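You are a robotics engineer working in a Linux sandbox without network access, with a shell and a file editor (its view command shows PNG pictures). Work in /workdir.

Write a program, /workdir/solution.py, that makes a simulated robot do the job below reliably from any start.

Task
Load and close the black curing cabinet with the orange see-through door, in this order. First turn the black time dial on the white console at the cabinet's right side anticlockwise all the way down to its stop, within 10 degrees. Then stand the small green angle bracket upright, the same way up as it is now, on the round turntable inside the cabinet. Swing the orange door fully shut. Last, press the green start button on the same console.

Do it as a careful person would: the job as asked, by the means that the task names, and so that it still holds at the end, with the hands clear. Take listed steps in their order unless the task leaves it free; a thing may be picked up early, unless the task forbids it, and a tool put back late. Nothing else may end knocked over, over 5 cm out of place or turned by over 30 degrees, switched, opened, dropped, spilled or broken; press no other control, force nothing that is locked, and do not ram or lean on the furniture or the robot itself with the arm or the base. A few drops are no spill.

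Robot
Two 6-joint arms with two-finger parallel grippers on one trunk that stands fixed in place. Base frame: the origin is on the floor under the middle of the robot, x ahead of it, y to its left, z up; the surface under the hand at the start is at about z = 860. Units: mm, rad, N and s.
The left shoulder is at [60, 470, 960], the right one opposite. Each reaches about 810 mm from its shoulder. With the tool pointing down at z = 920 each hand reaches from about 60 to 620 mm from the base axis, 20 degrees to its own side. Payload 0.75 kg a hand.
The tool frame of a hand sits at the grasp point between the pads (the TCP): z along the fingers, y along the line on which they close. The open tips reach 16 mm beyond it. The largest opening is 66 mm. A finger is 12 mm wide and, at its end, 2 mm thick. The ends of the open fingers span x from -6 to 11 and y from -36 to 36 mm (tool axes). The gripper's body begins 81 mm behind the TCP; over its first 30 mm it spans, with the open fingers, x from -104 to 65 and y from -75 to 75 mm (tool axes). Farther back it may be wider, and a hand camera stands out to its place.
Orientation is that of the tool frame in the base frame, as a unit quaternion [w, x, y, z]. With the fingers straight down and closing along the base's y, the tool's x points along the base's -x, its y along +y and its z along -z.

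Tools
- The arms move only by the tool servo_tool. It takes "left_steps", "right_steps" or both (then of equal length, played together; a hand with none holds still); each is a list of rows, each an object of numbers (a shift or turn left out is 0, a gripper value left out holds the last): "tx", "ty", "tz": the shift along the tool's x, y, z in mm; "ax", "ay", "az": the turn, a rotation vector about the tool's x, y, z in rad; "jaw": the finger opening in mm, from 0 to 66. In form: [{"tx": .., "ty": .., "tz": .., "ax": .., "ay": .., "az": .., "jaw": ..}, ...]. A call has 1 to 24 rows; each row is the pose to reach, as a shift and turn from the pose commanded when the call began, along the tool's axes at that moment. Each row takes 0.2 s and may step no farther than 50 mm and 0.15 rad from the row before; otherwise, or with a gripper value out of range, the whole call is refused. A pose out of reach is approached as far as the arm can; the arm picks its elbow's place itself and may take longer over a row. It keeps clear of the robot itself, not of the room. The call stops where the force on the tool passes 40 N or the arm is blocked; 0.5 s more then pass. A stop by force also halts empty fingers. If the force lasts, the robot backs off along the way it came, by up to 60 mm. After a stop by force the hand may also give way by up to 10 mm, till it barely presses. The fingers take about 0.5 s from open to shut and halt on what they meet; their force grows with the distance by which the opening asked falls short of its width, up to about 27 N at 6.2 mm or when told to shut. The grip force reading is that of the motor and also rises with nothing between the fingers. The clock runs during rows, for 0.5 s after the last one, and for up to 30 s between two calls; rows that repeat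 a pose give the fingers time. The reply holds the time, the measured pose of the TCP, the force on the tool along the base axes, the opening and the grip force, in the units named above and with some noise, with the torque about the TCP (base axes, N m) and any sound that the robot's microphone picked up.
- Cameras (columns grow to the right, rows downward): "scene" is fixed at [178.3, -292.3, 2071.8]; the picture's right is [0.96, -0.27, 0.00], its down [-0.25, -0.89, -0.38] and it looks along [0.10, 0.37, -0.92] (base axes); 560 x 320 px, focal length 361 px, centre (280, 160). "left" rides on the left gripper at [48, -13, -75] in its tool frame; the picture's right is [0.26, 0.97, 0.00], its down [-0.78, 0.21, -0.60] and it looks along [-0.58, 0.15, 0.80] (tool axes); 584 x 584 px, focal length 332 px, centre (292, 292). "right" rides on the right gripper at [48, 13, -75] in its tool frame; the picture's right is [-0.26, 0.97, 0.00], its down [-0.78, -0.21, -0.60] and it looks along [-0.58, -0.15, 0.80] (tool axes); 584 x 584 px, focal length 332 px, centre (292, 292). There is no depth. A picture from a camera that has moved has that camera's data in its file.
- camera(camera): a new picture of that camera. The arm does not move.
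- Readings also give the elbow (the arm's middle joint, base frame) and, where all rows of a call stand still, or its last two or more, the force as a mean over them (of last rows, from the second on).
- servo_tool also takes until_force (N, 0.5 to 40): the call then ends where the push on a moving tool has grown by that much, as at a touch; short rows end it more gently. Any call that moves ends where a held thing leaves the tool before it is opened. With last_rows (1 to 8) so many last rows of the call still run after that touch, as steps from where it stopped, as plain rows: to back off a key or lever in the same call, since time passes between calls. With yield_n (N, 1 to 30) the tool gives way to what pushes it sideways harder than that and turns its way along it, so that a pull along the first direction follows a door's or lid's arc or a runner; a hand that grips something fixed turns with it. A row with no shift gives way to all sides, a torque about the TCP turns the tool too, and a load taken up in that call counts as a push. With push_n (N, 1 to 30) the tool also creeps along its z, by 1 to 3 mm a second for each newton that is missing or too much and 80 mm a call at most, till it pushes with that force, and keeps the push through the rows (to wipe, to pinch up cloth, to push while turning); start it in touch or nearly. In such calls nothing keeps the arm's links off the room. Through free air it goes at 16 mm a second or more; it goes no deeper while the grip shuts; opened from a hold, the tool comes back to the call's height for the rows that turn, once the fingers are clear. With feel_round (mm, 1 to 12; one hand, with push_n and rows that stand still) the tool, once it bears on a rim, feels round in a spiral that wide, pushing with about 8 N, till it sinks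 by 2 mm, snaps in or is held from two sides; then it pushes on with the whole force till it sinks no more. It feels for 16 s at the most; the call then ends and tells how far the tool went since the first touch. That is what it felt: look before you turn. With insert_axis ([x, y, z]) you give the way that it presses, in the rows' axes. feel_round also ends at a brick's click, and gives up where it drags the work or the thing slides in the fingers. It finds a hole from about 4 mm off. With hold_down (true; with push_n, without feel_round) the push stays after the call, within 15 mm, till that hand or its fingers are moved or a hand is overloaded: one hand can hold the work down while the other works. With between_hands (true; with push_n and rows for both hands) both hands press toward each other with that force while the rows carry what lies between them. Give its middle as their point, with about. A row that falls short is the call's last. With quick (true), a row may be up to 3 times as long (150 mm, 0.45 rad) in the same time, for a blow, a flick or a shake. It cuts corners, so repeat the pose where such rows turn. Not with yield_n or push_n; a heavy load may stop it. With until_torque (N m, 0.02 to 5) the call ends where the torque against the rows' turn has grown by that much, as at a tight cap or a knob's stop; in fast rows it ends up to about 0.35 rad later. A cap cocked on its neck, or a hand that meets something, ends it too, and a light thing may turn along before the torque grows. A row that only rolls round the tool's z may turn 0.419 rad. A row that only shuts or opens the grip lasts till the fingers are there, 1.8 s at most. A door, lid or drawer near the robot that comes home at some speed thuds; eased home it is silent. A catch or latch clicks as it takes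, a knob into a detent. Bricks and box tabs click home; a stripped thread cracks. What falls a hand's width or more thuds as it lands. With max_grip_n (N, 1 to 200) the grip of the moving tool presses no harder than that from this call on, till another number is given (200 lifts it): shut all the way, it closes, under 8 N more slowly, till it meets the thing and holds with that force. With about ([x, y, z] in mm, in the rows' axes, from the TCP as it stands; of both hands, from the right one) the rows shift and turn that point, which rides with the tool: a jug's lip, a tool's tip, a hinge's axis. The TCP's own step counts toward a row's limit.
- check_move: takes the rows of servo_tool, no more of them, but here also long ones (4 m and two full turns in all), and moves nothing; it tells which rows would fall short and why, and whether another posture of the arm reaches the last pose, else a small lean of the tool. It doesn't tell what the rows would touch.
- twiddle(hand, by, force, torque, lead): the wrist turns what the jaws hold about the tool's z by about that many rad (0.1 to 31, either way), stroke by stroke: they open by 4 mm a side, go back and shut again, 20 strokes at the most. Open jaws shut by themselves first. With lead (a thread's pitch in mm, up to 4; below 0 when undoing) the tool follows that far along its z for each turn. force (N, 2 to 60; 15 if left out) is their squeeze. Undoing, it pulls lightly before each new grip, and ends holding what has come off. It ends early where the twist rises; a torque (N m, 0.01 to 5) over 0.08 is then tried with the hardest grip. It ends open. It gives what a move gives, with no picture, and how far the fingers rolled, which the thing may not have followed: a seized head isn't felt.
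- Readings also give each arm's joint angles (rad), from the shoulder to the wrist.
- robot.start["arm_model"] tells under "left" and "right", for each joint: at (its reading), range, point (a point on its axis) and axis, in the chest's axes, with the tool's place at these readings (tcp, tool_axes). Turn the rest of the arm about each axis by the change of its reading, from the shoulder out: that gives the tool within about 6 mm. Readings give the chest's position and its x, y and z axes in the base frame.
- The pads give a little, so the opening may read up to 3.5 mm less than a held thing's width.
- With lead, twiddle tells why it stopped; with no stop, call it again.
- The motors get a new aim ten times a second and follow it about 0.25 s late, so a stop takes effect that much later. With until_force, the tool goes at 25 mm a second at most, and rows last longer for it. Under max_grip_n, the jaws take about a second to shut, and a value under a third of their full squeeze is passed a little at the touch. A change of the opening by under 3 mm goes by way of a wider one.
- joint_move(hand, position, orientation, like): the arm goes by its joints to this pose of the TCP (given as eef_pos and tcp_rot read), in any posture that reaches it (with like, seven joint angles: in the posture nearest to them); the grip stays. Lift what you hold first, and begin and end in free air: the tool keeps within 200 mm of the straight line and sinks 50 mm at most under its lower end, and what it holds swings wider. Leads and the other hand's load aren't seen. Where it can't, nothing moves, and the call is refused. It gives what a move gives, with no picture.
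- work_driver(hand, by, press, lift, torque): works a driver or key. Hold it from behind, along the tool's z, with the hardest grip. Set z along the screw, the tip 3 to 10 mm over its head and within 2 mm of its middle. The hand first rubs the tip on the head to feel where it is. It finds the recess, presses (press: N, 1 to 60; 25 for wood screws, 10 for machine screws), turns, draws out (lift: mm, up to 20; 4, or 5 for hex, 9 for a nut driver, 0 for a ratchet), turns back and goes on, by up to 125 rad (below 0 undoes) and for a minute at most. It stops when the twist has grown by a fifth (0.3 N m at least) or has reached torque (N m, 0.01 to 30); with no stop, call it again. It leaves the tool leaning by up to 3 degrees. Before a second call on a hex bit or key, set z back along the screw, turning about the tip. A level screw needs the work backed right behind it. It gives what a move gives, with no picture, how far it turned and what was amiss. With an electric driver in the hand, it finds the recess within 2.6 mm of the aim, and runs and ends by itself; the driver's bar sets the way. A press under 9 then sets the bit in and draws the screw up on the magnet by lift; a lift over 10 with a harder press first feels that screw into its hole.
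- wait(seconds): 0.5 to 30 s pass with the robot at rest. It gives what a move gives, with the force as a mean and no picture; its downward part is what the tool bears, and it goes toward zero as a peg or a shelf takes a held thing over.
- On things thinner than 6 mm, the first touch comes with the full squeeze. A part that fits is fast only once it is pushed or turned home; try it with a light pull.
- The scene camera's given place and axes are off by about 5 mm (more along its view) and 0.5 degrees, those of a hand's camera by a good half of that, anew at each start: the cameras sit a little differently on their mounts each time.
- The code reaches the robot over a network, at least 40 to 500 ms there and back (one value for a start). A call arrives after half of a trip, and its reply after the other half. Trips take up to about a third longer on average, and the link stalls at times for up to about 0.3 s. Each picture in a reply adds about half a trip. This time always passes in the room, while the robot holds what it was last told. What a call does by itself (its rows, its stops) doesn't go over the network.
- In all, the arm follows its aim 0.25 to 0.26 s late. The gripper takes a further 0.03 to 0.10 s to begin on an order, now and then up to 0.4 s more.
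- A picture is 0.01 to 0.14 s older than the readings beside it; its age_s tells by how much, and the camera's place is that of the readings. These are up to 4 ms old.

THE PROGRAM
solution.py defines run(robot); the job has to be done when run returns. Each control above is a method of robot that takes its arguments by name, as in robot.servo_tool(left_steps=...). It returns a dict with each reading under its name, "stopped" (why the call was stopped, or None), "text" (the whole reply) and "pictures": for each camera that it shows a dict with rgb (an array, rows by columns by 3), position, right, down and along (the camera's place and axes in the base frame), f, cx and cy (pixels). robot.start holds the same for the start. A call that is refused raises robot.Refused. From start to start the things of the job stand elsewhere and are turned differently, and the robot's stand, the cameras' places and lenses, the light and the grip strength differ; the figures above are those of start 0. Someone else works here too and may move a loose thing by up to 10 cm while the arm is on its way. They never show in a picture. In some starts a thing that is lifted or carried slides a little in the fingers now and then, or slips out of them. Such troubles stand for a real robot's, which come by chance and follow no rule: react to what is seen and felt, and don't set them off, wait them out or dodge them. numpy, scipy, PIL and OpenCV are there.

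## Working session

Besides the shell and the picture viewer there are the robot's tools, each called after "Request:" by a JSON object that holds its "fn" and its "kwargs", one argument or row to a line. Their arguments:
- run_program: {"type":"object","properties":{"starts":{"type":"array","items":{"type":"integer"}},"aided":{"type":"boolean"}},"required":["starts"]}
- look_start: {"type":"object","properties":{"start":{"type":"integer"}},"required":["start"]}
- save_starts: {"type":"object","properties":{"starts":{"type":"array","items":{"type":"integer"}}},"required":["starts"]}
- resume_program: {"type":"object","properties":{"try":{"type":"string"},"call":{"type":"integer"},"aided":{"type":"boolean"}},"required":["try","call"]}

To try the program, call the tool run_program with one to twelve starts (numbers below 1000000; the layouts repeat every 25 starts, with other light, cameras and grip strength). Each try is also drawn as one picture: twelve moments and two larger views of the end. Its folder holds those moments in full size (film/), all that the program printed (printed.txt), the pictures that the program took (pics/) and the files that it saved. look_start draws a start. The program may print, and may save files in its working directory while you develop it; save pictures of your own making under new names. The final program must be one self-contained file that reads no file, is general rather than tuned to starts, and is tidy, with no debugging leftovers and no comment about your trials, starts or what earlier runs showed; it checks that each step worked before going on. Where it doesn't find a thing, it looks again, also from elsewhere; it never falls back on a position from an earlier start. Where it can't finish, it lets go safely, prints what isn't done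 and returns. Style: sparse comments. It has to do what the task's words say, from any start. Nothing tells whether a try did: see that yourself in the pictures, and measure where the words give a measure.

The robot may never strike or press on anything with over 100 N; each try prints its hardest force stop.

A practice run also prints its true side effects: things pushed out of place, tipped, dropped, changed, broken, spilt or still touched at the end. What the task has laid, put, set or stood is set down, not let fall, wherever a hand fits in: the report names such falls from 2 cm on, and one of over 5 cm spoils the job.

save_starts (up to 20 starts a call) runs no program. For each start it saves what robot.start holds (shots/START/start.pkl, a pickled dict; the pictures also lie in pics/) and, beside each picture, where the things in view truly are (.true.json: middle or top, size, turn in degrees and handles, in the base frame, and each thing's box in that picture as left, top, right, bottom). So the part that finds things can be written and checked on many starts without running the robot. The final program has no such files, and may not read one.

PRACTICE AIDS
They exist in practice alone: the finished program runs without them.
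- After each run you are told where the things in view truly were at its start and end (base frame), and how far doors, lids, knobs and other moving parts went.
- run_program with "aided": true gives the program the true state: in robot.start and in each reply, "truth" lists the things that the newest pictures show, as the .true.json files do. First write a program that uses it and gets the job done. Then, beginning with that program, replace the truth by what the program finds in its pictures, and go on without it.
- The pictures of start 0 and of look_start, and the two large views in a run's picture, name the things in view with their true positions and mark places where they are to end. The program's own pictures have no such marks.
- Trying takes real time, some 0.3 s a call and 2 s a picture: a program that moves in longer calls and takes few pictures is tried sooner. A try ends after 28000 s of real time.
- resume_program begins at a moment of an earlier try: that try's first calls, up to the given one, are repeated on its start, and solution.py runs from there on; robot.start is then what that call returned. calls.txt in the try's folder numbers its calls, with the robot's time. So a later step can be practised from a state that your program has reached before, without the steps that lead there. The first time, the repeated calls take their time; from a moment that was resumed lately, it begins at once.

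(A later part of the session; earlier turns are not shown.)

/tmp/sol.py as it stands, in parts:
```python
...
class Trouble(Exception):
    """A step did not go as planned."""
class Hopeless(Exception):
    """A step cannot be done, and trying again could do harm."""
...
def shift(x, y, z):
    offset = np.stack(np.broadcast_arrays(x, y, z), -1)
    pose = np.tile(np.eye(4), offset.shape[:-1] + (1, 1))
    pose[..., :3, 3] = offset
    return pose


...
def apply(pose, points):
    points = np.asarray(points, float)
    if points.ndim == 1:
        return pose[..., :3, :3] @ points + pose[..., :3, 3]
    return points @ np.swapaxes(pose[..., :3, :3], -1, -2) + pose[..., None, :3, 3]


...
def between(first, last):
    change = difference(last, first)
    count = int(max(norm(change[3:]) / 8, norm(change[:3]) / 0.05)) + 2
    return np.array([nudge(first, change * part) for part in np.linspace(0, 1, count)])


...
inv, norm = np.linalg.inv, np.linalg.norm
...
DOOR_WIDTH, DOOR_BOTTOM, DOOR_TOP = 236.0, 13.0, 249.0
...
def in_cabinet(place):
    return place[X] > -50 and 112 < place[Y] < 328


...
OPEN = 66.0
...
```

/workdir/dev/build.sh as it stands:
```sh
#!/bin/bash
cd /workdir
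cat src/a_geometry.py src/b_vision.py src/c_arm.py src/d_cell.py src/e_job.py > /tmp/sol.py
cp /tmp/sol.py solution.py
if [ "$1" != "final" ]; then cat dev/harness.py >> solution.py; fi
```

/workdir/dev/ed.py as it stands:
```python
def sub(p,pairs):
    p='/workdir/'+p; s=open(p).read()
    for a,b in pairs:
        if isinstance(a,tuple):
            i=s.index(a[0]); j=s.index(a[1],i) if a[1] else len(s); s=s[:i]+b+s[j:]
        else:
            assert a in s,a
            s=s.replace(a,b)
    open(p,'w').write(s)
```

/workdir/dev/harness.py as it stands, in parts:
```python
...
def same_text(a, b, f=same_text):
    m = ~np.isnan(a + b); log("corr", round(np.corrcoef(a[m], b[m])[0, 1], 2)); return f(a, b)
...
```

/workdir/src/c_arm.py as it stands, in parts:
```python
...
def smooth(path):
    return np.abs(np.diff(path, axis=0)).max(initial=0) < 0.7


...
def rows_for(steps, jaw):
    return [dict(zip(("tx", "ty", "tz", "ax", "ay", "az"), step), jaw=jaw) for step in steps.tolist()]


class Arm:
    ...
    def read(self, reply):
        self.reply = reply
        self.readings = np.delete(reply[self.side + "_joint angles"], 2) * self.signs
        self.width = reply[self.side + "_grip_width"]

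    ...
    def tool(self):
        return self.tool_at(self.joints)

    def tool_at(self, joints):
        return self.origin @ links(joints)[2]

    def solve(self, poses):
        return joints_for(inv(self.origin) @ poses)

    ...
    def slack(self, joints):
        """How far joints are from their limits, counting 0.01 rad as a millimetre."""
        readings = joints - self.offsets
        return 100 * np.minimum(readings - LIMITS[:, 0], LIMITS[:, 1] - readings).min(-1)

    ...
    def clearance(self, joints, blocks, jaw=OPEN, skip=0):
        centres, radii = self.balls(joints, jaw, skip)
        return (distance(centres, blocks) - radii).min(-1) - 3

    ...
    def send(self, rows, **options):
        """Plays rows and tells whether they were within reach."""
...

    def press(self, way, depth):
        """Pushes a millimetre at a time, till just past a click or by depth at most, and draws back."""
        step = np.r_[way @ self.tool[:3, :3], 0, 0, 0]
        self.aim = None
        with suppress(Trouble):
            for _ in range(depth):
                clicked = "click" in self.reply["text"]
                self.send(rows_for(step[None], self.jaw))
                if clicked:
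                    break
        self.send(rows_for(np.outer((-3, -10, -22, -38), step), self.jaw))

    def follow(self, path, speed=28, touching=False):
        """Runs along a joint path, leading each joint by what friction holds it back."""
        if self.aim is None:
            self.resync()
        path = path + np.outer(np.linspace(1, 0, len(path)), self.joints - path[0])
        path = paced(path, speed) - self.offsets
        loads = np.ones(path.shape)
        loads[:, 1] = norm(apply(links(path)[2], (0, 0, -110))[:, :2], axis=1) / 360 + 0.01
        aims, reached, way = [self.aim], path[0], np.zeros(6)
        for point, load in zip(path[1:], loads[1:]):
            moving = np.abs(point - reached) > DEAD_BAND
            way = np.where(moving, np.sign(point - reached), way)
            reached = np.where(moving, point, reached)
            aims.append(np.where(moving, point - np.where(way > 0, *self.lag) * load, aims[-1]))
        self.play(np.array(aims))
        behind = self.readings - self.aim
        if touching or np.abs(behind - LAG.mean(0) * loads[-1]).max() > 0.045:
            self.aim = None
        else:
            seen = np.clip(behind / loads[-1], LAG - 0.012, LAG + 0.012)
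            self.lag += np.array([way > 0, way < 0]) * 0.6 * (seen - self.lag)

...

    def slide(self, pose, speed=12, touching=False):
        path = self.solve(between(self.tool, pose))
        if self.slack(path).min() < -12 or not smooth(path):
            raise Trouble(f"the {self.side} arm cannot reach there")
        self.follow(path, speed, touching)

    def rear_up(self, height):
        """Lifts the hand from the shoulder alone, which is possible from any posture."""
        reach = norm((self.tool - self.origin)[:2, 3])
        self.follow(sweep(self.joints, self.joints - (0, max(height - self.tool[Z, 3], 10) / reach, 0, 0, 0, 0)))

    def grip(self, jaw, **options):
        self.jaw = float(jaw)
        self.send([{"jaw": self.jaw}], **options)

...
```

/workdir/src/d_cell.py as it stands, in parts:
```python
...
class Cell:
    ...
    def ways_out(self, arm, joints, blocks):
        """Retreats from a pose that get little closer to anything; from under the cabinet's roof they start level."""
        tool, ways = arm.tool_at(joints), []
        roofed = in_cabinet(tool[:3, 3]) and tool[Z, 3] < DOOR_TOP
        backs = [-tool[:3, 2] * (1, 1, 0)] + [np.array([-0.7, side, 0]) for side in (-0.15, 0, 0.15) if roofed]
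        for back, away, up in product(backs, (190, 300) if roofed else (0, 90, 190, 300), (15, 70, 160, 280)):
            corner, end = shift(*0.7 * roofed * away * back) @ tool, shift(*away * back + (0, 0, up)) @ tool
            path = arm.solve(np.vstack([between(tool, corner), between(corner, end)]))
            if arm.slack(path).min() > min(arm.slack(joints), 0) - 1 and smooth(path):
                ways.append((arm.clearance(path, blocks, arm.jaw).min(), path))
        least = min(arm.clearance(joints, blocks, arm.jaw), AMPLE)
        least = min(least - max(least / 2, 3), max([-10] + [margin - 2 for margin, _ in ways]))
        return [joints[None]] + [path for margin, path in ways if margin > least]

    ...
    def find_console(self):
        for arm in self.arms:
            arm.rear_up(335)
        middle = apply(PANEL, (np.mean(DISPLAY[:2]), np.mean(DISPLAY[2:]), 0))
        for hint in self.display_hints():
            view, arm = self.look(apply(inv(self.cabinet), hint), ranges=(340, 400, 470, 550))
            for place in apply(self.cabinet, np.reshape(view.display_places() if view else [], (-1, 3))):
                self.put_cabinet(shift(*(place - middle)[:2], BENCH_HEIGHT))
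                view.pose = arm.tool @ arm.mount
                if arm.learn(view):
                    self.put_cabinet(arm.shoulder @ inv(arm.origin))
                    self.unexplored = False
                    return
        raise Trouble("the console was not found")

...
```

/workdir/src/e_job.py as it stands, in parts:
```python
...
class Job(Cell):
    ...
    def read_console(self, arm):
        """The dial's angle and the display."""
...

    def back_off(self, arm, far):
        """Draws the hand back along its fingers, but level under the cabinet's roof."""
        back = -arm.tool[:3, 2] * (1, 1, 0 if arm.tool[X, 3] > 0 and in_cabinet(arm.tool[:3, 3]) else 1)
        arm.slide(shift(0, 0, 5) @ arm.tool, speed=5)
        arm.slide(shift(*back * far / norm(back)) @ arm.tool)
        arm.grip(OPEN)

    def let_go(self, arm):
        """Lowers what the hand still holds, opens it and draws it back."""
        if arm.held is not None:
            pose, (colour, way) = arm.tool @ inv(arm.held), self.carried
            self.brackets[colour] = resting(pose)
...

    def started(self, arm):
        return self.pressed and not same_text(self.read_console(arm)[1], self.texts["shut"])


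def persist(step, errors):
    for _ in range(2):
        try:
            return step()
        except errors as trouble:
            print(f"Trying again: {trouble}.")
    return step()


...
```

```bash
cd /workdir && for s in 229 210 246 211; do echo == $s; grep -E '^(send|press|  note|corr|read_console)' runs/022_start$s/log.txt | tail -24 | cut -c1-120; done; ls runs/022_start229 runs/022_start229/pics | tr '\n' ' '
```

```text
== 229
read_console [0.2s] 50.6 hidden0.06
  note #23 servo_tool ['heard: click, click']
read_console [0.2s] -49.2 hidden0.02
read_console [0.2s] -50.1 hidden0.01
  note #108 servo_tool ['heard: click']
read_console [0.2s] -49.5 hidden0.05
corr 0.21
send [0.0s] #138 d[0.2 0.5 6.7] F12
send [0.0s] #139 d[0.3 0.3 6. ] F11
  note #140 servo_tool ['heard: click']
send [0.0s] #140 d[0.  0.3 4.9] F13
send [0.0s] #141 d[-0.3  1.3  4.6] F12
press [0.0s] #142 tcp[-35. -68.  95.]
read_console [0.2s] -49.1 hidden0.04
corr 0.46
press_start [0.3s] DONE #145
== 210
read_console [0.2s] 50.4 hidden0.05
  note #23 servo_tool ['heard: click, click']
read_console [0.2s] -49.5 hidden0.01
read_console [0.1s] -47.5 hidden0.00
  note #77 servo_tool ['heard: click']
read_console [0.2s] -49.0 hidden0.04
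corr 0.19
send [0.0s] #87 d[0.1 1.1 6.6] F8
send [0.0s] #88 d[-0.8  1.9  6.5] F9
send [0.0s] #89 d[-0.9  1.2  5.2] F10
send [0.0s] #90 d[-0.2  1.   4.4] F10
  note #91 servo_tool ['heard: click']
send [0.0s] #91 d[-1.1  2.2  4.2] F10
send [0.0s] #92 d[-0.6  1.7  3.3] F10
  note #93 servo_tool ['heard: click, click, click']
press [0.0s] #93 tcp[-37. -65.  94.]
read_console [0.2s] -49.0 hidden0.04
corr 0.46
press_start [0.2s] DONE #96
== 246
read_console [0.2s] 50.9 hidden0.06
  note #24 servo_tool ['heard: click, click']
read_console [0.2s] -47.7 hidden0.09
read_console [0.2s] -48.3 hidden0.09
  note #171 servo_tool ['heard: click']
read_console [0.2s] -48.4 hidden0.11
corr 0.23
send [0.0s] #212 d[-2.4 -1.3  7.2] F8
send [0.0s] #213 d[-2.  -0.9  6.3] F14
send [0.0s] #214 d[-2.5 -1.3  5.2] F14
  note #215 servo_tool ['heard: click, click, click, click']
send [0.0s] #215 d[-2.7 -1.2  3.1] F15
send [0.0s] #216 d[-2.8 -0.7  3.3] F14
  note #217 servo_tool ['heard: click, click, click']
press [0.0s] #217 tcp[-40. -68.  75.]
read_console [0.2s] -48.5 hidden0.09
corr 0.49
press_start [0.3s] DONE #220
== 211
read_console [0.2s] 50.1 hidden0.12
  note #23 servo_tool ['heard: click, click']
read_console [0.2s] -49.1 hidden0.05
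read_console [0.2s] -49.4 hidden0.12
  note #74 servo_tool ['heard: click']
read_console [0.2s] -50.3 hidden0.05
corr 0.18
send [0.0s] #86 d[ 1.1 -1.8  5.6] F12
send [0.0s] #87 d[ 0.1 -1.3  5.1] F12
send [0.0s] #88 d[-0.  -1.2  3.9] F12
  note #89 servo_tool ['heard: click']
send [0.0s] #89 d[-0.  -0.7  3.6] F13
send [0.0s] #90 d[-0.6 -0.9  2.5] F13
  note #91 servo_tool ['heard: click, click']
press [0.0s] #91 tcp[-36. -67.  93.]
read_console [0.2s] -49.3 hidden0.08
corr 0.43
press_start [0.3s] DONE #94
runs/022_start229: calls.txt film film.png log.txt mov.pkl pics printed.txt solution.py views.pkl  runs/022_start229/pics: 000_left.json 000_left.png 000_right.json 000_right.png 000_scene.json 000_scene.png 008_right.json 008_right.png 011_right.json 011_right.png 013_right.json 013_right.png 016_right.json 016_right.png 018_right.json 018_right.png 021_right.json 021_right.png 035_right.json 035_right.png 037_right.json 037_right.png 040_right.json 040_right.png 042_right.json 042_right.png 045_right.json 045_right.png 048_right.json 048_right.png 050_right.json 050_right.png 057_right.json 057_right.png 059_right.json 059_right.png 069_right.json 069_right.png 072_right.json 072_right.png 074_right.json 074_right.png 076_right.json 076_right.png 079_right.json 079_right.png 081_right.json 081_right.png 084_right.json 084_right.png 096_right.json 096_right.png 100_right.json 100_right.png 103_right.json 103_right.png 109_right.json 109_right.png 119_right.json 119_right.png 121_right.json 121_right.png 132_right.json 132_right.png 139_right.json 139_right.png 141_right.json 141_right.png 143_right.json 143_right.png 145_right.json 145_right.png 149_right.json 149_right.png 155_right.json 155_right.png 163_right.json 163_right.png 176_right.json 176_right.png 
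```

```bash
cd /workdir && cat > solution.py <<'EOF'
import numpy as np, re
def run(robot):
    def go(rows, **k):
        r = robot.servo_tool(right_steps=rows, **k)
        h = re.search(r"heard: (.*)", r["text"])
        return r, (h.group(1).count("click") if h else 0), ("X" if r["stopped"] else "")
    from scipy.spatial.transform import Rotation as R
    s = robot.start
    pos, rot, q = list(s["right_eef_pos"]), list(s["right_tcp_rot"]), list(s["right_joint angles"])
    n = np.array([0.743, 0, -0.669])
    tip = np.array([4.4, 0, 15.4])
    def tipof(r):
        return np.array(r["right_eef_pos"]) + R.from_quat(np.roll(r["right_tcp_rot"], -1)).apply(tip)
    t0 = tipof(s)
    for turn in [(0,0), (0,0), (0,.15), (0,-.15), (.15,0), (-.15,0), (0,.28), (0,-.28), (.28,0), (.15,.15)]:
        go([{"tz": -5}, {"tz": -15}])
        if any(turn):
            r,_,_ = go([{"ax": turn[0]*k/3, "ay": turn[1]*k/3} for k in (1,2,3)], about=list(tip))
        r,_,_ = go([{}])
        M = R.from_quat(np.roll(r["right_tcp_rot"], -1)).inv()
        w = M.apply(n)
        row = lambda d: dict(zip(("tx","ty","tz"), map(float, w*d)))
        r,_,_ = go([row(4), row(8), row(12)])
        out = []; more = None
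        for i in range(20):
            r, c, st = go([row(1)])
            out.append(f"{(tipof(r) - t0) @ n:.1f}F{-np.array(r['right_ft_force']) @ n:.0f}" + "c" * c + st)
            if c and more is None: more = 5
            if more is not None:
                more -= 1
                if more == 0: break
        lat = tipof(r) - t0; lat -= n * (lat @ n)
        r, c, st = go([row(-3), row(-10), row(-20)])
        print(turn, " ".join(out[-8:]), f"/{c}{st} lat{np.linalg.norm(lat):.1f}")
        robot.joint_move(hand="right", position=list(np.array(pos) - n * 6), orientation=rot, like=q)
        r,_,_ = go([{"tz": 3}, {"tz": 6}])
EOF
sed -n '135,141p' runs/022_start229/calls.txt; sed -n '209,213p' runs/022_start246/calls.txt
```

```text
135 231.7 s servo_tool
136 232.8 s servo_tool
137 234.2 s servo_tool
138 235.2 s servo_tool
139 236.3 s servo_tool
140 237.3 s servo_tool
141 238.2 s servo_tool
209 344.6 s servo_tool
210 345.6 s servo_tool
211 346.9 s servo_tool
212 347.9 s servo_tool
213 348.8 s servo_tool
```

Request:
{"fn": "resume_program", "kwargs": {
  "try": "022_start229",
  "call": 137
}}

```text
start 229: the program ran to its end; ended at 436 s after 182 calls; force stops 0; side effects: cure start is still touched; picture: runs/023_start229/film.png
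truly, at the start (base frame, mm): curing cabinet time dial middle [534.0, -310.0, 925.0], turned to 100.0 degrees (shut 0.0, open 100.0); resin bracket middle [366.0, -395.0, 878.0], turned 58.0 degrees; curing cabinet door middle [386.0, 46.0, 991.0], turned to 100.0 degrees (shut 0.0, open 105.0); curing cabinet start button middle [538.0, -377.0, 921.0], slid to -0.0 (shut 0.0, open 3.0); filament spool middle [405.0, 570.0, 885.0], turned -90.0 degrees; filament dryer power switch middle [534.0, 317.0, 920.0], turned to -0.0 degrees (shut 0.0, open 44.0); filament dryer lid middle [627.0, 465.0, 951.0], turned to -0.0 degrees (shut 0.0, open 92.0); filament dryer heat dial middle [541.0, 250.0, 921.0], turned to -0.0 degrees (shut 0.0, open 100.0); filament printer stop button middle [507.0, 717.0, 927.0], slid to -0.0 (shut 0.0, open 3.0); curing cabinet power switch middle [536.0, -243.0, 931.0], turned to 44.0 degrees (shut 0.0, open 44.0); filament printer start button middle [507.0, 780.0, 927.0], slid to -0.0 (shut 0.0, open 3.0); resin bracket middle [395.0, 164.0, 878.0], turned -88.0 degrees; resin bracket middle [395.0, -16.0, 878.0], turned -95.0 degrees
truly, at the end (base frame, mm): curing cabinet time dial middle [534.0, -310.0, 925.0], turned to -0.0 degrees (shut 0.0, open 100.0); curing cabinet door middle [509.0, -94.0, 991.0], turned to -0.0 degrees (shut 0.0, open 105.0); curing cabinet cord middle [811.0, -318.0, 872.0]; print bench motor mount drawer middle [500.0, -170.0, 693.0], slid to 0.0 (shut 0.0, open 328.0); vacuum chamber lid middle [621.0, -670.0, 977.0], turned to -0.0 degrees (shut 0.0, open 92.0); resin bracket middle [394.0, -20.0, 878.0], turned -96.0 degrees; filament spool middle [405.0, 570.0, 885.0], turned -90.0 degrees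; curing cabinet plug middle [931.0, -330.0, 960.0], turned -90.0 degrees; print bench tape drawer middle [500.0, -170.0, 558.0], slid to 0.0 (shut 0.0, open 328.0); filament dryer power switch middle [534.0, 317.0, 920.0], turned to -0.0 degrees (shut 0.0, open 44.0)
truly, parts that move: curing cabinet time dial turns from 0 (shut) to 100 (open) degrees: 100 at the start, -0 to 100 on the way, -0 at the end; curing cabinet door turns from 0 (shut) to 105 (open) degrees: 100 at the start, -0 to 100 on the way, -0 at the end; curing cabinet start button slides from 0 (shut) to 3 (open) mm: -0 at the start, -0 to 3 on the way, -0 at the end; filament dryer power switch turns from 0 (shut) to 44 (open) degrees: -0 at the start, -0 to -0 on the way, -0 at the end; filament dryer lid turns from 0 (shut) to 92 (open) degrees: -0 at the start, -0 to -0 on the way, -0 at the end; filament dryer heat dial turns from 0 (shut) to 100 (open) degrees: -0 at the start, -0 to -0 on the way, -0 at the end; filament printer stop button slides from 0 (shut) to 3 (open) mm: -0 at the start, -0 to -0 on the way, -0 at the end; curing cabinet power switch turns from 0 (shut) to 44 (open) degrees: 44 at the start, 44 to 44 on the way, 44 at the end
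(0, 0) 0.5F10 1.1F12 1.6F11 3.0F12c 3.6F11 4.0F13 4.4F19 4.6F19 /0 lat3.0
(0, 0) 1.2F11 1.5F12 1.8F12 3.7F13c 4.3F14 4.7F18 4.9F20 5.1F24 /0 lat8.0
(0, 0.15) 2.3F9 2.8F10 3.9F11 4.8F12c 5.7F12 6.0F16 6.3F16 6.4F21 /0 lat8.0
(0, -0.15) 0.0F12 0.6F12 0.9F13 2.5F13c 3.1F17 3.4F19 3.6F23 3.9F28 /0 lat6.5
(0.15, 0) 2.2F11 3.1F12 3.8F13 4.5F13c 5.7F17 5.9F20 6.2F21 6.3F26 /0 lat7.8
(-0.15, 0) 5.2F11 5.7F11 6.8F12 7.8F12c 9.0F13 9.2F14 9.4F17 9.5F22 /0 lat7.6
(0, 0.28) 3.4F10 3.8F11 4.4F12 6.1F12c 6.7F11 7.3F16 7.6F18 7.7F21 /0 lat7.7
(0, -0.28) 0.4F11 1.0F13 2.1F12 2.9F14c 4.1F12 4.6F13 5.2F13 6.4F13c /0 lat5.7
(0.28, 0) 3.5F12 4.3F12 5.1F12 5.8F13c 6.8F17 7.1F19 7.3F20 7.5F24 /0 lat7.6
(0.15, 0.15) 3.9F12 4.4F11 4.7F11 6.1F14c 6.4F17 6.6F18 7.0F22 7.3F27 /0 lat8.1
```

```bash
cd /workdir && python - <<'EOF'
import sys; sys.path.insert(0,'dev')
from ed import sub
sub('src/c_arm.py',[
(('    def press(self, way, depth):','    def follow('),'''    def press(self, way, depth):
        """Pushes a millimetre at a time, till three past a click or by depth at most, and draws back."""
        step = np.r_[way @ self.tool[:3, :3], 0, 0, 0]
        self.aim = None
        with suppress(Trouble):
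            while depth > 0:
                self.send(rows_for(step[None], self.jaw))
                depth = min(depth - 1, 3) if "click" in self.reply["text"] else depth - 1
        self.send(rows_for(np.outer((-3, -10, -22, -38), step), self.jaw))

'''),
])
EOF
bash dev/build.sh; python -c "import ast;ast.parse(open('solution.py').read())"; sed -n '/def send/,/def follow/p' src/c_arm.py; grep -n "depth in" src/e_job.py
```

```text
    def send(self, rows, **options):
        """Plays rows and tells whether they were within reach."""
        self.read(self.robot.servo_tool(**{self.side + "_steps": rows}, **options))
        reached = "out of reach" not in self.reply["text"]
        if self.reply["stopped"] or not reached:
            self.aim = None
        if self.reply["stopped"]:
            raise Trouble(f"the {self.side} arm {self.reply['stopped']}")
        return reached

    def play(self, aims):
        aims = np.vstack([np.linspace(first, last, int(count) + 2)[1:] for first, last, count in
                          zip(aims, aims[1:], strides(aims, 46, 0.14))])
        for part in np.array_split(aims, -(-len(aims) // 24)):
            steps = inv(links(self.aim)[2]) @ links(part)[2]
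            if not self.send(rows_for(np.c_[steps[:, :3, 3], turn_of(steps)], self.jaw)):
                raise Trouble(f"the {self.side} arm fell short")
            self.aim = part[-1]

    def press(self, way, depth):
        """Pushes a millimetre at a time, till three past a click or by depth at most, and draws back."""
        step = np.r_[way @ self.tool[:3, :3], 0, 0, 0]
        self.aim = None
        with suppress(Trouble):
            while depth > 0:
                self.send(rows_for(step[None], self.jaw))
                depth = min(depth - 1, 3) if "click" in self.reply["text"] else depth - 1
        self.send(rows_for(np.outer((-3, -10, -22, -38), step), self.jaw))

    def follow(self, path, speed=28, touching=False):
482:        for depth in (16, 20, 24):
```

Request:
{"fn": "run_program", "kwargs": {
  "starts": [254,271,235,236]
}}

```text
start 254: the program ran to its end; ended at 218 s after 151 calls; force stops 0; side effects: none; picture: runs/024_start254/film.png
truly, at the start (base frame, mm): curing cabinet time dial middle [534.0, -310.0, 925.0], turned to 100.0 degrees (shut 0.0, open 100.0); resin bracket middle [366.0, -395.0, 878.0], turned 58.0 degrees; curing cabinet door middle [386.0, 46.0, 991.0], turned to 100.0 degrees (shut 0.0, open 105.0); curing cabinet start button middle [538.0, -377.0, 921.0], slid to -0.0 (shut 0.0, open 3.0); filament spool middle [405.0, 570.0, 885.0], turned -90.0 degrees; curing cabinet power switch middle [536.0, -243.0, 931.0], turned to 44.0 degrees (shut 0.0, open 44.0); filament dryer power switch middle [534.0, 317.0, 920.0], turned to -0.0 degrees (shut 0.0, open 44.0); filament dryer lid middle [627.0, 465.0, 951.0], turned to -0.0 degrees (shut 0.0, open 92.0); filament dryer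 heat dial middle [541.0, 250.0, 921.0], turned to -0.0 degrees (shut 0.0, open 100.0); resin bracket middle [395.0, 164.0, 878.0], turned -88.0 degrees; resin bracket middle [395.0, -16.0, 878.0], turned -95.0 degrees
truly, at the end (base frame, mm): curing cabinet time dial middle [534.0, -310.0, 925.0], turned to -0.0 degrees (shut 0.0, open 100.0); curing cabinet door middle [509.0, -94.0, 991.0], turned to -0.0 degrees (shut 0.0, open 105.0); curing cabinet start button middle [538.0, -377.0, 921.0], slid to -0.0 (shut 0.0, open 3.0); filament spool middle [405.0, 570.0, 885.0], turned -90.0 degrees; filament dryer power switch middle [534.0, 317.0, 920.0], turned to -0.0 degrees (shut 0.0, open 44.0)
truly, parts that move: curing cabinet time dial turns from 0 (shut) to 100 (open) degrees: 100 at the start, -0 to 100 on the way, -0 at the end; curing cabinet door turns from 0 (shut) to 105 (open) degrees: 100 at the start, -0 to 100 on the way, -0 at the end; curing cabinet start button slides from 0 (shut) to 3 (open) mm: -0 at the start, -0 to -0 on the way, -0 at the end; curing cabinet power switch turns from 0 (shut) to 44 (open) degrees: 44 at the start, 44 to 44 on the way, 44 at the end; filament dryer power switch turns from 0 (shut) to 44 (open) degrees: -0 at the start, -0 to -0 on the way, -0 at the end; filament dryer lid turns from 0 (shut) to 92 (open) degrees: -0 at the start, -0 to -0 on the way, -0 at the end; filament dryer heat dial turns from 0 (shut) to 100 (open) degrees: -0 at the start, -0 to -0 on the way, -0 at the end; curing cabinet turntable turns from 0 (shut) to 360 (open) degrees: 0 at the start, -0.7 to 152.2 on the way, 152.2 at the end

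start 271: the program ran to its end; ended at 239 s after 133 calls; force stops 0; side effects: bracket was pushed out of place; picture: runs/024_start271/film.png
truly, at the start (base frame, mm): curing cabinet time dial middle [634.0, -60.0, 925.0], turned to 100.0 degrees (shut 0.0, open 100.0); resin bracket middle [547.0, -330.0, 878.0], turned 142.0 degrees; curing cabinet turntable plate top [730.0, 160.0, 882.0], turned -90.0 degrees; curing cabinet door middle [486.0, 296.0, 991.0], turned to 100.0 degrees (shut 0.0, open 105.0); curing cabinet start button middle [638.0, -127.0, 921.0], slid to -0.0 (shut 0.0, open 3.0); resin bracket middle [495.0, 244.0, 878.0], turned -95.0 degrees; curing cabinet power switch middle [636.0, 7.0, 931.0], turned to 44.0 degrees (shut 0.0, open 44.0); resin bracket middle [495.0, 424.0, 878.0], turned -88.0 degrees
truly, at the end (base frame, mm): curing cabinet time dial middle [634.0, -60.0, 925.0], turned to 2.5 degrees (shut 0.0, open 100.0); curing cabinet door middle [486.0, 296.0, 991.0], turned to 100.0 degrees (shut 0.0, open 105.0); resin bracket middle [496.0, 178.0, 878.0], turned -95.0 degrees; curing cabinet turntable middle [730.0, 160.0, 878.0], turned to 0.5 degrees (shut 0.0, open 360.0); print bench motor mount drawer middle [600.0, 80.0, 693.0], slid to 0.0 (shut 0.0, open 328.0); resin bracket middle [495.0, 424.0, 878.0], turned -88.0 degrees; print bench tape drawer middle [600.0, 80.0, 558.0], slid to 0.0 (shut 0.0, open 328.0); filament dryer heat dial middle [641.0, 500.0, 921.0], turned to -0.0 degrees (shut 0.0, open 100.0)
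truly, parts that move: curing cabinet time dial turns from 0 (shut) to 100 (open) degrees: 100 at the start, -0 to 100 on the way, 2.5 at the end; curing cabinet door turns from 0 (shut) to 105 (open) degrees: 100 at the start, 100 to 100 on the way, 100 at the end; curing cabinet start button slides from 0 (shut) to 3 (open) mm: -0 at the start, -0 to -0 on the way, -0 at the end; curing cabinet power switch turns from 0 (shut) to 44 (open) degrees: 44 at the start, 44 to 44 on the way, 44 at the end; vacuum chamber lid turns from 0 (shut) to 92 (open) degrees: -0 at the start, -0 to -0 on the way, -0 at the end; curing cabinet turntable turns from 0 (shut) to 360 (open) degrees: 0 at the start, 0 to 0.7 on the way, 0.5 at the end; vacuum chamber vent dial turns from 0 (shut) to 90 (open) degrees: 90 at the start, 90 to 90 on the way, 90 at the end; print bench motor mount drawer slides from 0 (shut) to 328 (open) mm: 0 at the start, 0 to 0 on the way, 0 at the end
Trying again: the left arm cannot reach there.
Trying again: the left arm has no free way.
Trying again: the left arm has no free way.
Giving up: the left arm has no free way. Not done: shut the door; put back what stood in the door's way; press start.
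Trying again: the left arm has no free way.
Trying again: the left arm has no free way.

start 235: the program ran to its end; ended at 183 s after 99 calls; force stops 0; side effects: none; picture: runs/024_start235/film.png
truly, at the start (base frame, mm): curing cabinet time dial middle [484.0, -210.0, 925.0], turned to 100.0 degrees (shut 0.0, open 100.0); resin bracket middle [369.0, -230.0, 878.0], turned -162.0 degrees; curing cabinet door middle [336.0, 146.0, 991.0], turned to 100.0 degrees (shut 0.0, open 105.0); curing cabinet start button middle [488.0, -277.0, 921.0], slid to -0.0 (shut 0.0, open 3.0); filament dryer power switch middle [485.0, 417.0, 920.0], turned to -0.0 degrees (shut 0.0, open 44.0); resin bracket middle [345.0, 443.0, 878.0], turned -88.0 degrees; filament dryer heat dial middle [491.0, 350.0, 921.0], turned to -0.0 degrees (shut 0.0, open 100.0); filament dryer lid middle [577.0, 565.0, 951.0], turned to -0.0 degrees (shut 0.0, open 92.0); filament dryer start button middle [494.0, 283.0, 917.0], slid to -0.0 (shut 0.0, open 3.0); filament spool middle [355.0, 670.0, 885.0], turned -90.0 degrees; resin bracket middle [345.0, 263.0, 878.0], turned -95.0 degrees; vacuum chamber lid middle [571.0, -570.0, 977.0], turned to -0.0 degrees (shut 0.0, open 92.0)
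truly, at the end (base frame, mm): curing cabinet time dial middle [484.0, -210.0, 925.0], turned to -0.0 degrees (shut 0.0, open 100.0); curing cabinet door middle [459.0, 6.0, 991.0], turned to -0.0 degrees (shut 0.0, open 105.0); resin bracket middle [345.0, 443.0, 878.0], turned -88.0 degrees; filament dryer power switch middle [485.0, 417.0, 920.0], turned to -0.0 degrees (shut 0.0, open 44.0); filament dryer heat dial middle [491.0, 350.0, 921.0], turned to -0.0 degrees (shut 0.0, open 100.0); filament spool middle [355.0, 670.0, 885.0], turned -90.0 degrees; vacuum chamber lid middle [571.0, -570.0, 977.0], turned to -0.0 degrees (shut 0.0, open 92.0); resin bracket middle [345.0, 263.0, 878.0], turned -95.0 degrees; filament dryer start button middle [494.0, 283.0, 917.0], slid to -0.0 (shut 0.0, open 3.0); filament dryer lid middle [577.0, 565.0, 951.0], turned to -0.0 degrees (shut 0.0, open 92.0); vacuum chamber vent dial middle [505.0, -683.0, 931.0], turned to 90.0 degrees (shut 0.0, open 90.0)
truly, parts that move: curing cabinet time dial turns from 0 (shut) to 100 (open) degrees: 100 at the start, -0 to 100 on the way, -0 at the end; curing cabinet door turns from 0 (shut) to 105 (open) degrees: 100 at the start, -0 to 100 on the way, -0 at the end; curing cabinet start button slides from 0 (shut) to 3 (open) mm: -0 at the start, -0 to 3 on the way, -0 at the end; filament dryer power switch turns from 0 (shut) to 44 (open) degrees: -0 at the start, -0 to -0 on the way, -0 at the end; filament dryer heat dial turns from 0 (shut) to 100 (open) degrees: -0 at the start, -0 to -0 on the way, -0 at the end; filament dryer lid turns from 0 (shut) to 92 (open) degrees: -0 at the start, -0 to -0 on the way, -0 at the end; filament dryer start button slides from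 0 (shut) to 3 (open) mm: -0 at the start, -0 to -0 on the way, -0 at the end; vacuum chamber lid turns from 0 (shut) to 92 (open) degrees: -0 at the start, -0 to -0 on the way, -0 at the end

start 236: the program ran to its end; ended at 155 s after 98 calls; force stops 0; side effects: none; picture: runs/024_start236/film.png
truly, at the start (base frame, mm): curing cabinet time dial middle [534.0, -260.0, 925.0], turned to 100.0 degrees (shut 0.0, open 100.0); resin bracket middle [383.0, -336.0, 878.0], turned -20.0 degrees; curing cabinet door middle [386.0, 96.0, 991.0], turned to 100.0 degrees (shut 0.0, open 105.0); curing cabinet start button middle [538.0, -327.0, 921.0], slid to -0.0 (shut 0.0, open 3.0); resin bracket middle [395.0, 396.0, 878.0], turned -88.0 degrees; filament dryer power switch middle [534.0, 367.0, 920.0], turned to -0.0 degrees (shut 0.0, open 44.0); filament spool middle [405.0, 620.0, 885.0], turned -90.0 degrees; filament dryer lid middle [627.0, 515.0, 951.0], turned to -0.0 degrees (shut 0.0, open 92.0); curing cabinet power switch middle [536.0, -193.0, 931.0], turned to 44.0 degrees (shut 0.0, open 44.0); filament dryer heat dial middle [541.0, 300.0, 921.0], turned to -0.0 degrees (shut 0.0, open 100.0); resin bracket middle [395.0, 216.0, 878.0], turned -95.0 degrees; filament printer stop button middle [507.0, 767.0, 927.0], slid to -0.0 (shut 0.0, open 3.0); curing cabinet turntable middle [630.0, -40.0, 878.0], turned to 0.0 degrees (shut 0.0, open 360.0)
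truly, at the end (base frame, mm): curing cabinet time dial middle [534.0, -260.0, 925.0], turned to -0.0 degrees (shut 0.0, open 100.0); curing cabinet door middle [509.0, -44.0, 991.0], turned to -0.0 degrees (shut 0.0, open 105.0); resin bracket middle [395.0, 396.0, 878.0], turned -88.0 degrees; filament spool middle [405.0, 620.0, 885.0], turned -90.0 degrees; filament dryer power switch middle [534.0, 367.0, 920.0], turned to -0.0 degrees (shut 0.0, open 44.0); filament dryer heat dial middle [541.0, 300.0, 921.0], turned to -0.0 degrees (shut 0.0, open 100.0); resin bracket middle [395.0, 216.0, 878.0], turned -95.0 degrees
truly, parts that move: curing cabinet time dial turns from 0 (shut) to 100 (open) degrees: 100 at the start, -0 to 100 on the way, -0 at the end; curing cabinet door turns from 0 (shut) to 105 (open) degrees: 100 at the start, -0 to 100 on the way, -0 at the end; curing cabinet start button slides from 0 (shut) to 3 (open) mm: -0 at the start, -0 to 3 on the way, -0 at the end; filament dryer power switch turns from 0 (shut) to 44 (open) degrees: -0 at the start, -0 to -0 on the way, -0 at the end; filament dryer lid turns from 0 (shut) to 92 (open) degrees: -0 at the start, -0 to -0 on the way, -0 at the end; curing cabinet power switch turns from 0 (shut) to 44 (open) degrees: 44 at the start, 44 to 44 on the way, 44 at the end; filament dryer heat dial turns from 0 (shut) to 100 (open) degrees: -0 at the start, -0 to -0 on the way, -0 at the end; filament printer stop button slides from 0 (shut) to 3 (open) mm: -0 at the start, -0 to -0 on the way, -0 at the end
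```

```bash
cd /workdir && tail -32 runs/024_start271/log.txt | cut -c1-200; echo; grep -E '^(send|press|  note|corr|read_console)' runs/024_start254/log.txt | tail -14 | cut -c1-120
```

```text
find_bracket [0.1s] green [ 55.5 210.3  23.2] h-165.5 tilt0.0 miss0.41
load_bracket [6.5s] DONE #112
follow [0.0s] #114 l t211.4 tcp[-224.  463.  362.] e[ 2.9  0.2 -1.4] 0.8d F[17 -2 14] w66.1 q[ -6   8  94 -25 200  98]  
view [0.0s] #115 left share0 dm[-2.4  3.2  5.2]
measure_door [0.2s] 100.0
follow [0.0s] #116 l t214.9 tcp[-200.  280.  267.] e[0.6 1.8 0.1] 0.2d F[-17  15 -14] w66.1 q[-69  44  75  28 197 153]  
view [0.0s] #117 left share0 dm[-2.4  3.2  5.2]
follow [0.0s] #118 l t216.9 tcp[-167.  294.  215.] e[-0.9  0.3 -1.6] 0.6d F[ 0 -1  7] w66.1 q[-62  48  87  27 184 149]  
view [0.0s] #119 left share0 dm[-2.4  3.2  5.2]
find_bracket [0.1s] yellow [-147.5  306.     0.1] h-4.7 tilt0.1 miss0.56
follow [0.0s] #120 l t218.8 tcp[-169.  294.  216.] e[-1.7  0.3 -0.3] 0.5d F[ 20 -15   9] w66.1 q[-62  46  90  26 182 149]  
view [0.0s] #121 left share0 dm[-2.4  3.2  5.2]
find_bracket [0.1s] yellow [-147.7  306.2    0.1] h-5.0 tilt0.1 miss0.51
plan_delivery [0.5s] left room20.0 grasp[16] goal[-147.7  241.2    0. ] h-5.0 tilt0.0
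follow [0.0s] #122 l t221.7 tcp[-152.  260.   88.] e[-0.7 -0.8  1.2] 0.3d F[-19  14  -3] w66.1 q[-70  75  85  36 178  99]  
view [0.0s] #123 left share0 dm[-2.4  3.2  5.2]
find_bracket [0.1s] yellow [-148.   304.7    0.4] h-4.6 tilt0.1 miss0.41
follow [0.0s] #124 l t223.9 tcp[-151.  274.   54.] e[-0.1 -0.1 -1.1] 0.3d F[ 21 -17  -1] w66.1 q[-67  74  99  36 166  96]  
view [0.0s] #125 left share0 dm[-2.4  3.2  5.2]
find_bracket [0.1s] yellow [-148.   304.8    0.8] h-4.7 tilt0.1 miss0.37
follow [0.0s] #126 l t225.9 tcp[-150.  279.   43.] e[-0.  -1.   1.2] 0.3d F[ 19 -16   0] w56.0 q[-66  74 103  36 163  96]  
follow [0.0s] #127 l t227.7 tcp[-149.  291.   19.] e[0.6 0.4 0.6] 0.5d F[ 20 -15  -2] w56.0 q[-65  74 112  37 153  95]  
grip [0.0s] #128 l 0 -> 35.5 F9.0
follow [0.0s] #129 l t232.8 tcp[-148.  229.   19.] e[ 0.9 -1.1 -0.7] 0.5d F[-20  20  -1] w35.5 q[-73  93  76  35 172  92] T 
resync [0.0s] left
follow [0.0s] #132 l t237.7 tcp[-146.  227.   28.] e[ 1.4 -1.4  3.4] 0.7d F[ 0  0 -7] w56.0 q[-73  92  74  35 173  93]  
follow [0.0s] #133 l t238.9 tcp[-145.  226.   36.] e[ 0.8 -1.1  3. ] 0.7d F[-3  2 -8] w56.0 q[-73  92  71  35 175  93]  
  !shut_door: Trouble the left arm has no free way
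  !measure_door: Trouble the left arm has no free way
  !shut_door: Trouble the left arm has no free way
  !measure_door: Trouble the left arm has no free way
  !shut_door: Trouble the left arm has no free way

send [0.0s] #138 d[-0.9  0.1  6.2] F10
send [0.0s] #139 d[-1.4  1.6  6. ] F11
send [0.0s] #140 d[-1.5  2.1  6. ] F10
send [0.0s] #141 d[-1.6  1.4  4.9] F11
send [0.0s] #142 d[-1.7  1.3  4.1] F11
  note #143 servo_tool ['heard: click']
send [0.0s] #143 d[-1.7  1.6  3.5] F13
send [0.0s] #144 d[-1.1  1.1  2.1] F13
send [0.0s] #145 d[-1.4  2.   2.2] F18
send [0.0s] #146 d[-1.6  1.5  1.4] F23
press [0.0s] #147 tcp[-32. -67.  92.]
read_console [0.2s] -49.6 hidden0.14
corr 0.43
press_start [0.2s] DONE #150
```

View /workdir/runs/024_start271/film.png

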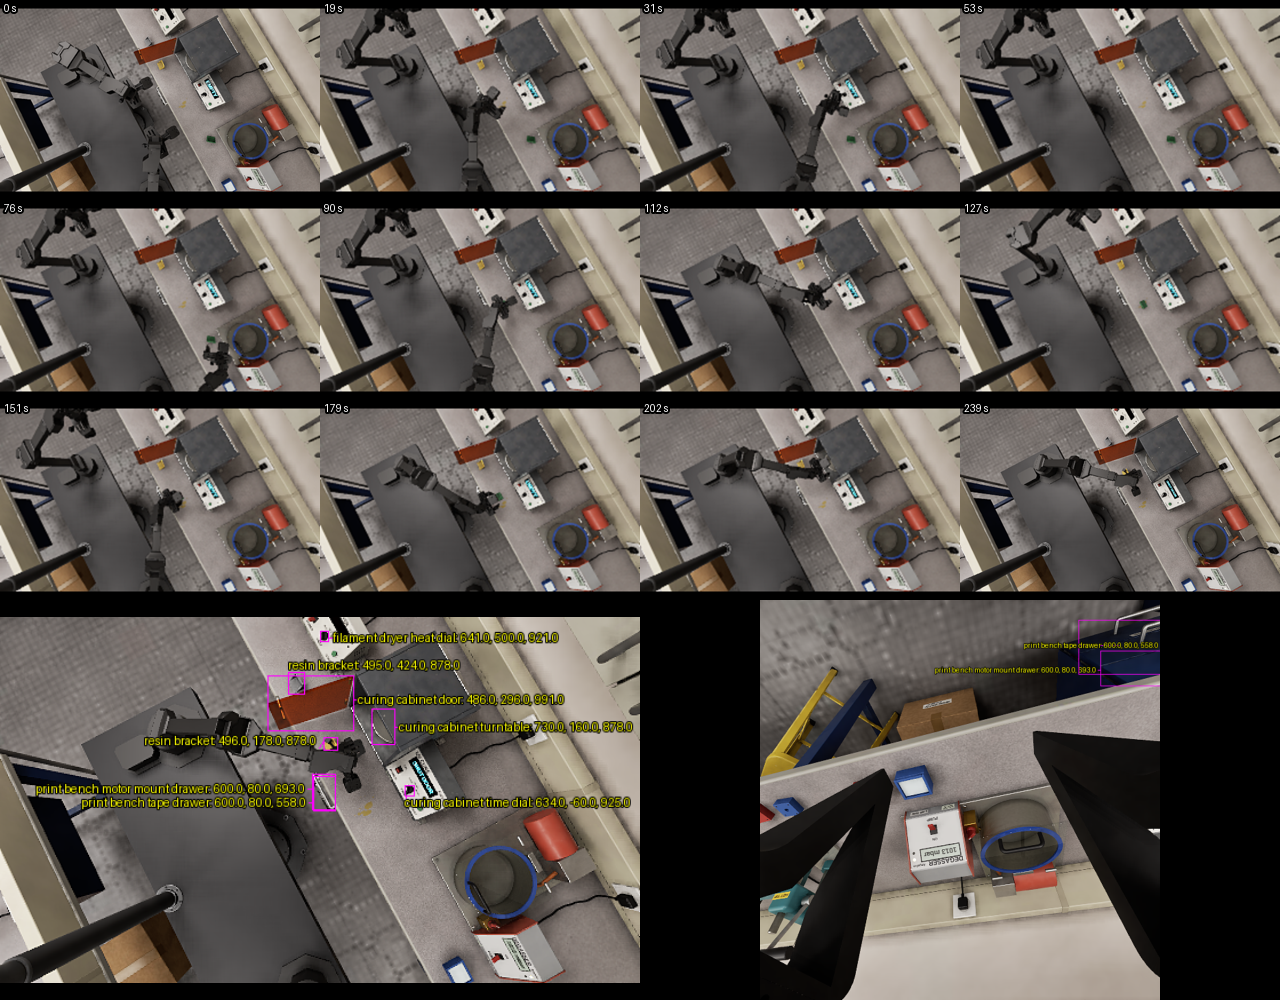

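```bash
cd /workdir && python - <<'EOF'
import sys; sys.path.insert(0,'dev')
from ed import sub
sub('src/c_arm.py',[
(('    def slide(self, pose','    def grip('),'''    def reaches(self, pose):
        path = self.solve(between(self.tool, pose))
        return self.slack(path).min() > -12 and smooth(path)

    def slide(self, pose, speed=12, touching=False):
        if not self.reaches(pose):
            raise Trouble(f"the {self.side} arm cannot reach there")
        self.follow(self.solve(between(self.tool, pose)), speed, touching)

    def rearing(self, joints, rise):
        """A path that lifts the hand from the shoulder alone, which is possible from any posture."""
        reach = norm((self.tool_at(joints) - self.origin)[:2, 3])
        return np.linspace(joints, joints - (0, rise / reach, 0, 0, 0, 0), int(rise / 4) + 2)

'''),
])
sub('src/d_cell.py',[
('''            arm.rear_up(335)
''','''            arm.follow(arm.rearing(arm.joints, max(335 - arm.tool[Z, 3], 10)))
'''),
(('        tool, ways = arm.tool_at(joints), []','        least = min(arm.clearance(joints'),'''        tool, paths = arm.tool_at(joints), [arm.rearing(joints, rise) for rise in (110, 260)]
        roofed = in_cabinet(tool[:3, 3]) and tool[Z, 3] < DOOR_TOP
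        backs = [-tool[:3, 2] * (1, 1, 0)] + [np.array([-0.7, side, 0]) for side in (-0.15, 0, 0.15) if roofed]
        for back, away, up in product(backs, (190, 300) if roofed else (0, 90, 190, 300), (15, 70, 160, 280)):
            corner, end = shift(*0.7 * roofed * away * back) @ tool, shift(*away * back + (0, 0, up)) @ tool
            paths.append(arm.solve(np.vstack([between(tool, corner), between(corner, end)])))
        ways = [(arm.clearance(path, blocks, arm.jaw).min(), path) for path in paths
                if arm.slack(path).min() > min(arm.slack(joints), 0) - 1 and smooth(path)]
'''),
])
sub('src/e_job.py',[
(('    def back_off(self','        arm.grip(OPEN)'),'''    def back_off(self, arm, far):
        """Draws the hand back along its fingers: level under the cabinet's roof, upward where the arm is too short."""
        roofed = arm.tool[X, 3] > 0 and in_cabinet(arm.tool[:3, 3])
        back = -arm.tool[:3, 2] * (1, 1, 0 if roofed else 1)
        arm.slide(shift(0, 0, 5) @ arm.tool, speed=5)
        end = shift(*back * far / norm(back)) @ arm.tool
        if roofed or arm.reaches(end):
            arm.slide(end)
        else:
            arm.follow(arm.rearing(arm.joints, far), speed=12)
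'''),
(('    def started(self, arm):','def persist'),'''    def started(self, arm):
        _, text = self.read_console(arm)
        if same_text(text, self.texts["open"]):
            raise Hopeless("the door came open again")
        return self.pressed and not same_text(text, self.texts["shut"])


'''),
])
EOF
bash dev/build.sh; python -c "import ast;ast.parse(open('solution.py').read())"; awk 'length>120{print FILENAME": "FNR": "length}' src/*.py; grep -n "rear_up" src/*.py dev/*.py; cat dev/t_plan.py; ls dev
```

```text
import sys,pickle,json,time; sys.path.insert(0,'/tmp'); sys.path.insert(0,'dev')
from sol import *
np.set_printoptions(suppress=True,linewidth=200,precision=1)
def truth(s):
    T={}
    for c in ['scene','left','right']:
        for t in json.load(open(f'shots/{s}/pics/000_{c}.true.json'))['things']: T[(t['name'],tuple(t.get('centre',t.get('top'))))]=t
    return list(T.values())
class R:
    class Refused(Exception): pass
def make(s):
    r=R(); r.start=pickle.load(open(f'shots/{s}/start.pkl','rb')); th=truth(s)
    D=np.array([t for t in th if t['name']=='curing cabinet time dial'][0]['pivot'])-[0,0,58]
    j=Job(r); j.put_cabinet(shift(*D)); j.unexplored=False; j.door=100*DEG
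    for t in th:
        if t['name']=='resin bracket' and t['yaw']!=-88:
            P=shift(*(np.array(t['centre'])-D-[0,0,18]))@spin(Z,(t['yaw']+90)*DEG)
            if t['yaw']!=-95: j.brackets['green']=P
            elif j.in_sweep(P[:3,3]): j.brackets['yellow']=P
    for a in j.arms: a.readings=HOME.copy()
    return j,D
def d(p): return f"{p.arm.side[0]} w{p.room:.0f} g{[i for i,g in enumerate(GRASPS+DRAGS) if g is p.grasp][0]} ({p.goal[0,3]:.0f},{p.goal[1,3]:.0f},{heading_of(p.goal)/DEG:.0f})"
if __name__=='__main__':
  for s in map(int,sys.argv[1:] or range(25)):
    j,D=make(s); t=time.time()
    arm = max(j.by_nearness(CONSOLE), key=lambda each: min(j.plan_twist(each, -DIAL_STOP)[0], -15)); arm.calibrated=True
    line=f'{s} {D[:2]} dial {arm.side[0]} {j.plan_twist(arm,50*DEG)[0]:.0f} |'
    try:
        for k in range(3):
            p=j.plan_delivery('green',j.brackets['green'],ON_TURNTABLE, norm(ON_TURNTABLE[:, :3, 3] - PLATE, axis=1) / 8); line+=' '+d(p); j.brackets['green']=p.goal; p.arm.calibrated=True
            if on_turntable(p.goal): break
        if 'yellow' in j.brackets:
            home=j.brackets['yellow']; spots = ON_BENCH[[not j.in_sweep(spot[:3, 3]) for spot in ON_BENCH]]
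            for k in range(3):
                p=j.plan_delivery('yellow',j.brackets['yellow'],spots,norm(spots[:, :3, 3] - home[:3, 3], axis=1) / 30); line+=' |Y '+d(p); j.brackets['yellow']=p.goal; p.arm.calibrated=True
                if not j.in_sweep(p.goal[:3,3]): break
        line+=' |door'
        for k in range(4):
            pushes = [(arm, *push) for arm in j.arms for push in j.door_pushes(arm,2)]
            if not pushes: line+=' NONE'; break
            arm, end, w, path = max(pushes, key=lambda push: push[2] + (100 if push[1] < 0 else -push[1] / DEG)); line+=f' {arm.side[0]}{end/DEG:.0f}({w:.0f})'; j.door=max(end,0)
            if end<0: break
        if 'yellow' in j.brackets:
            p=j.plan_delivery('yellow',j.brackets['yellow'],home[None],np.zeros(1)); line+=' |Y '+d(p)
    except Trouble as e: line+=' '+str(e)
    print(line,'%.1fs'%(time.time()-t),flush=True)
an1.py
an2.py
an3.py
an4.py
an5.py
an6.py
an7.py
base0.py
build.sh
ed.py
fit0.py
harness.py
inj.sh
inject.py
kin.py
layouts.py
m.py
rv.py
sum.py
t_plan.py
t_vis.py
vis0.py
```

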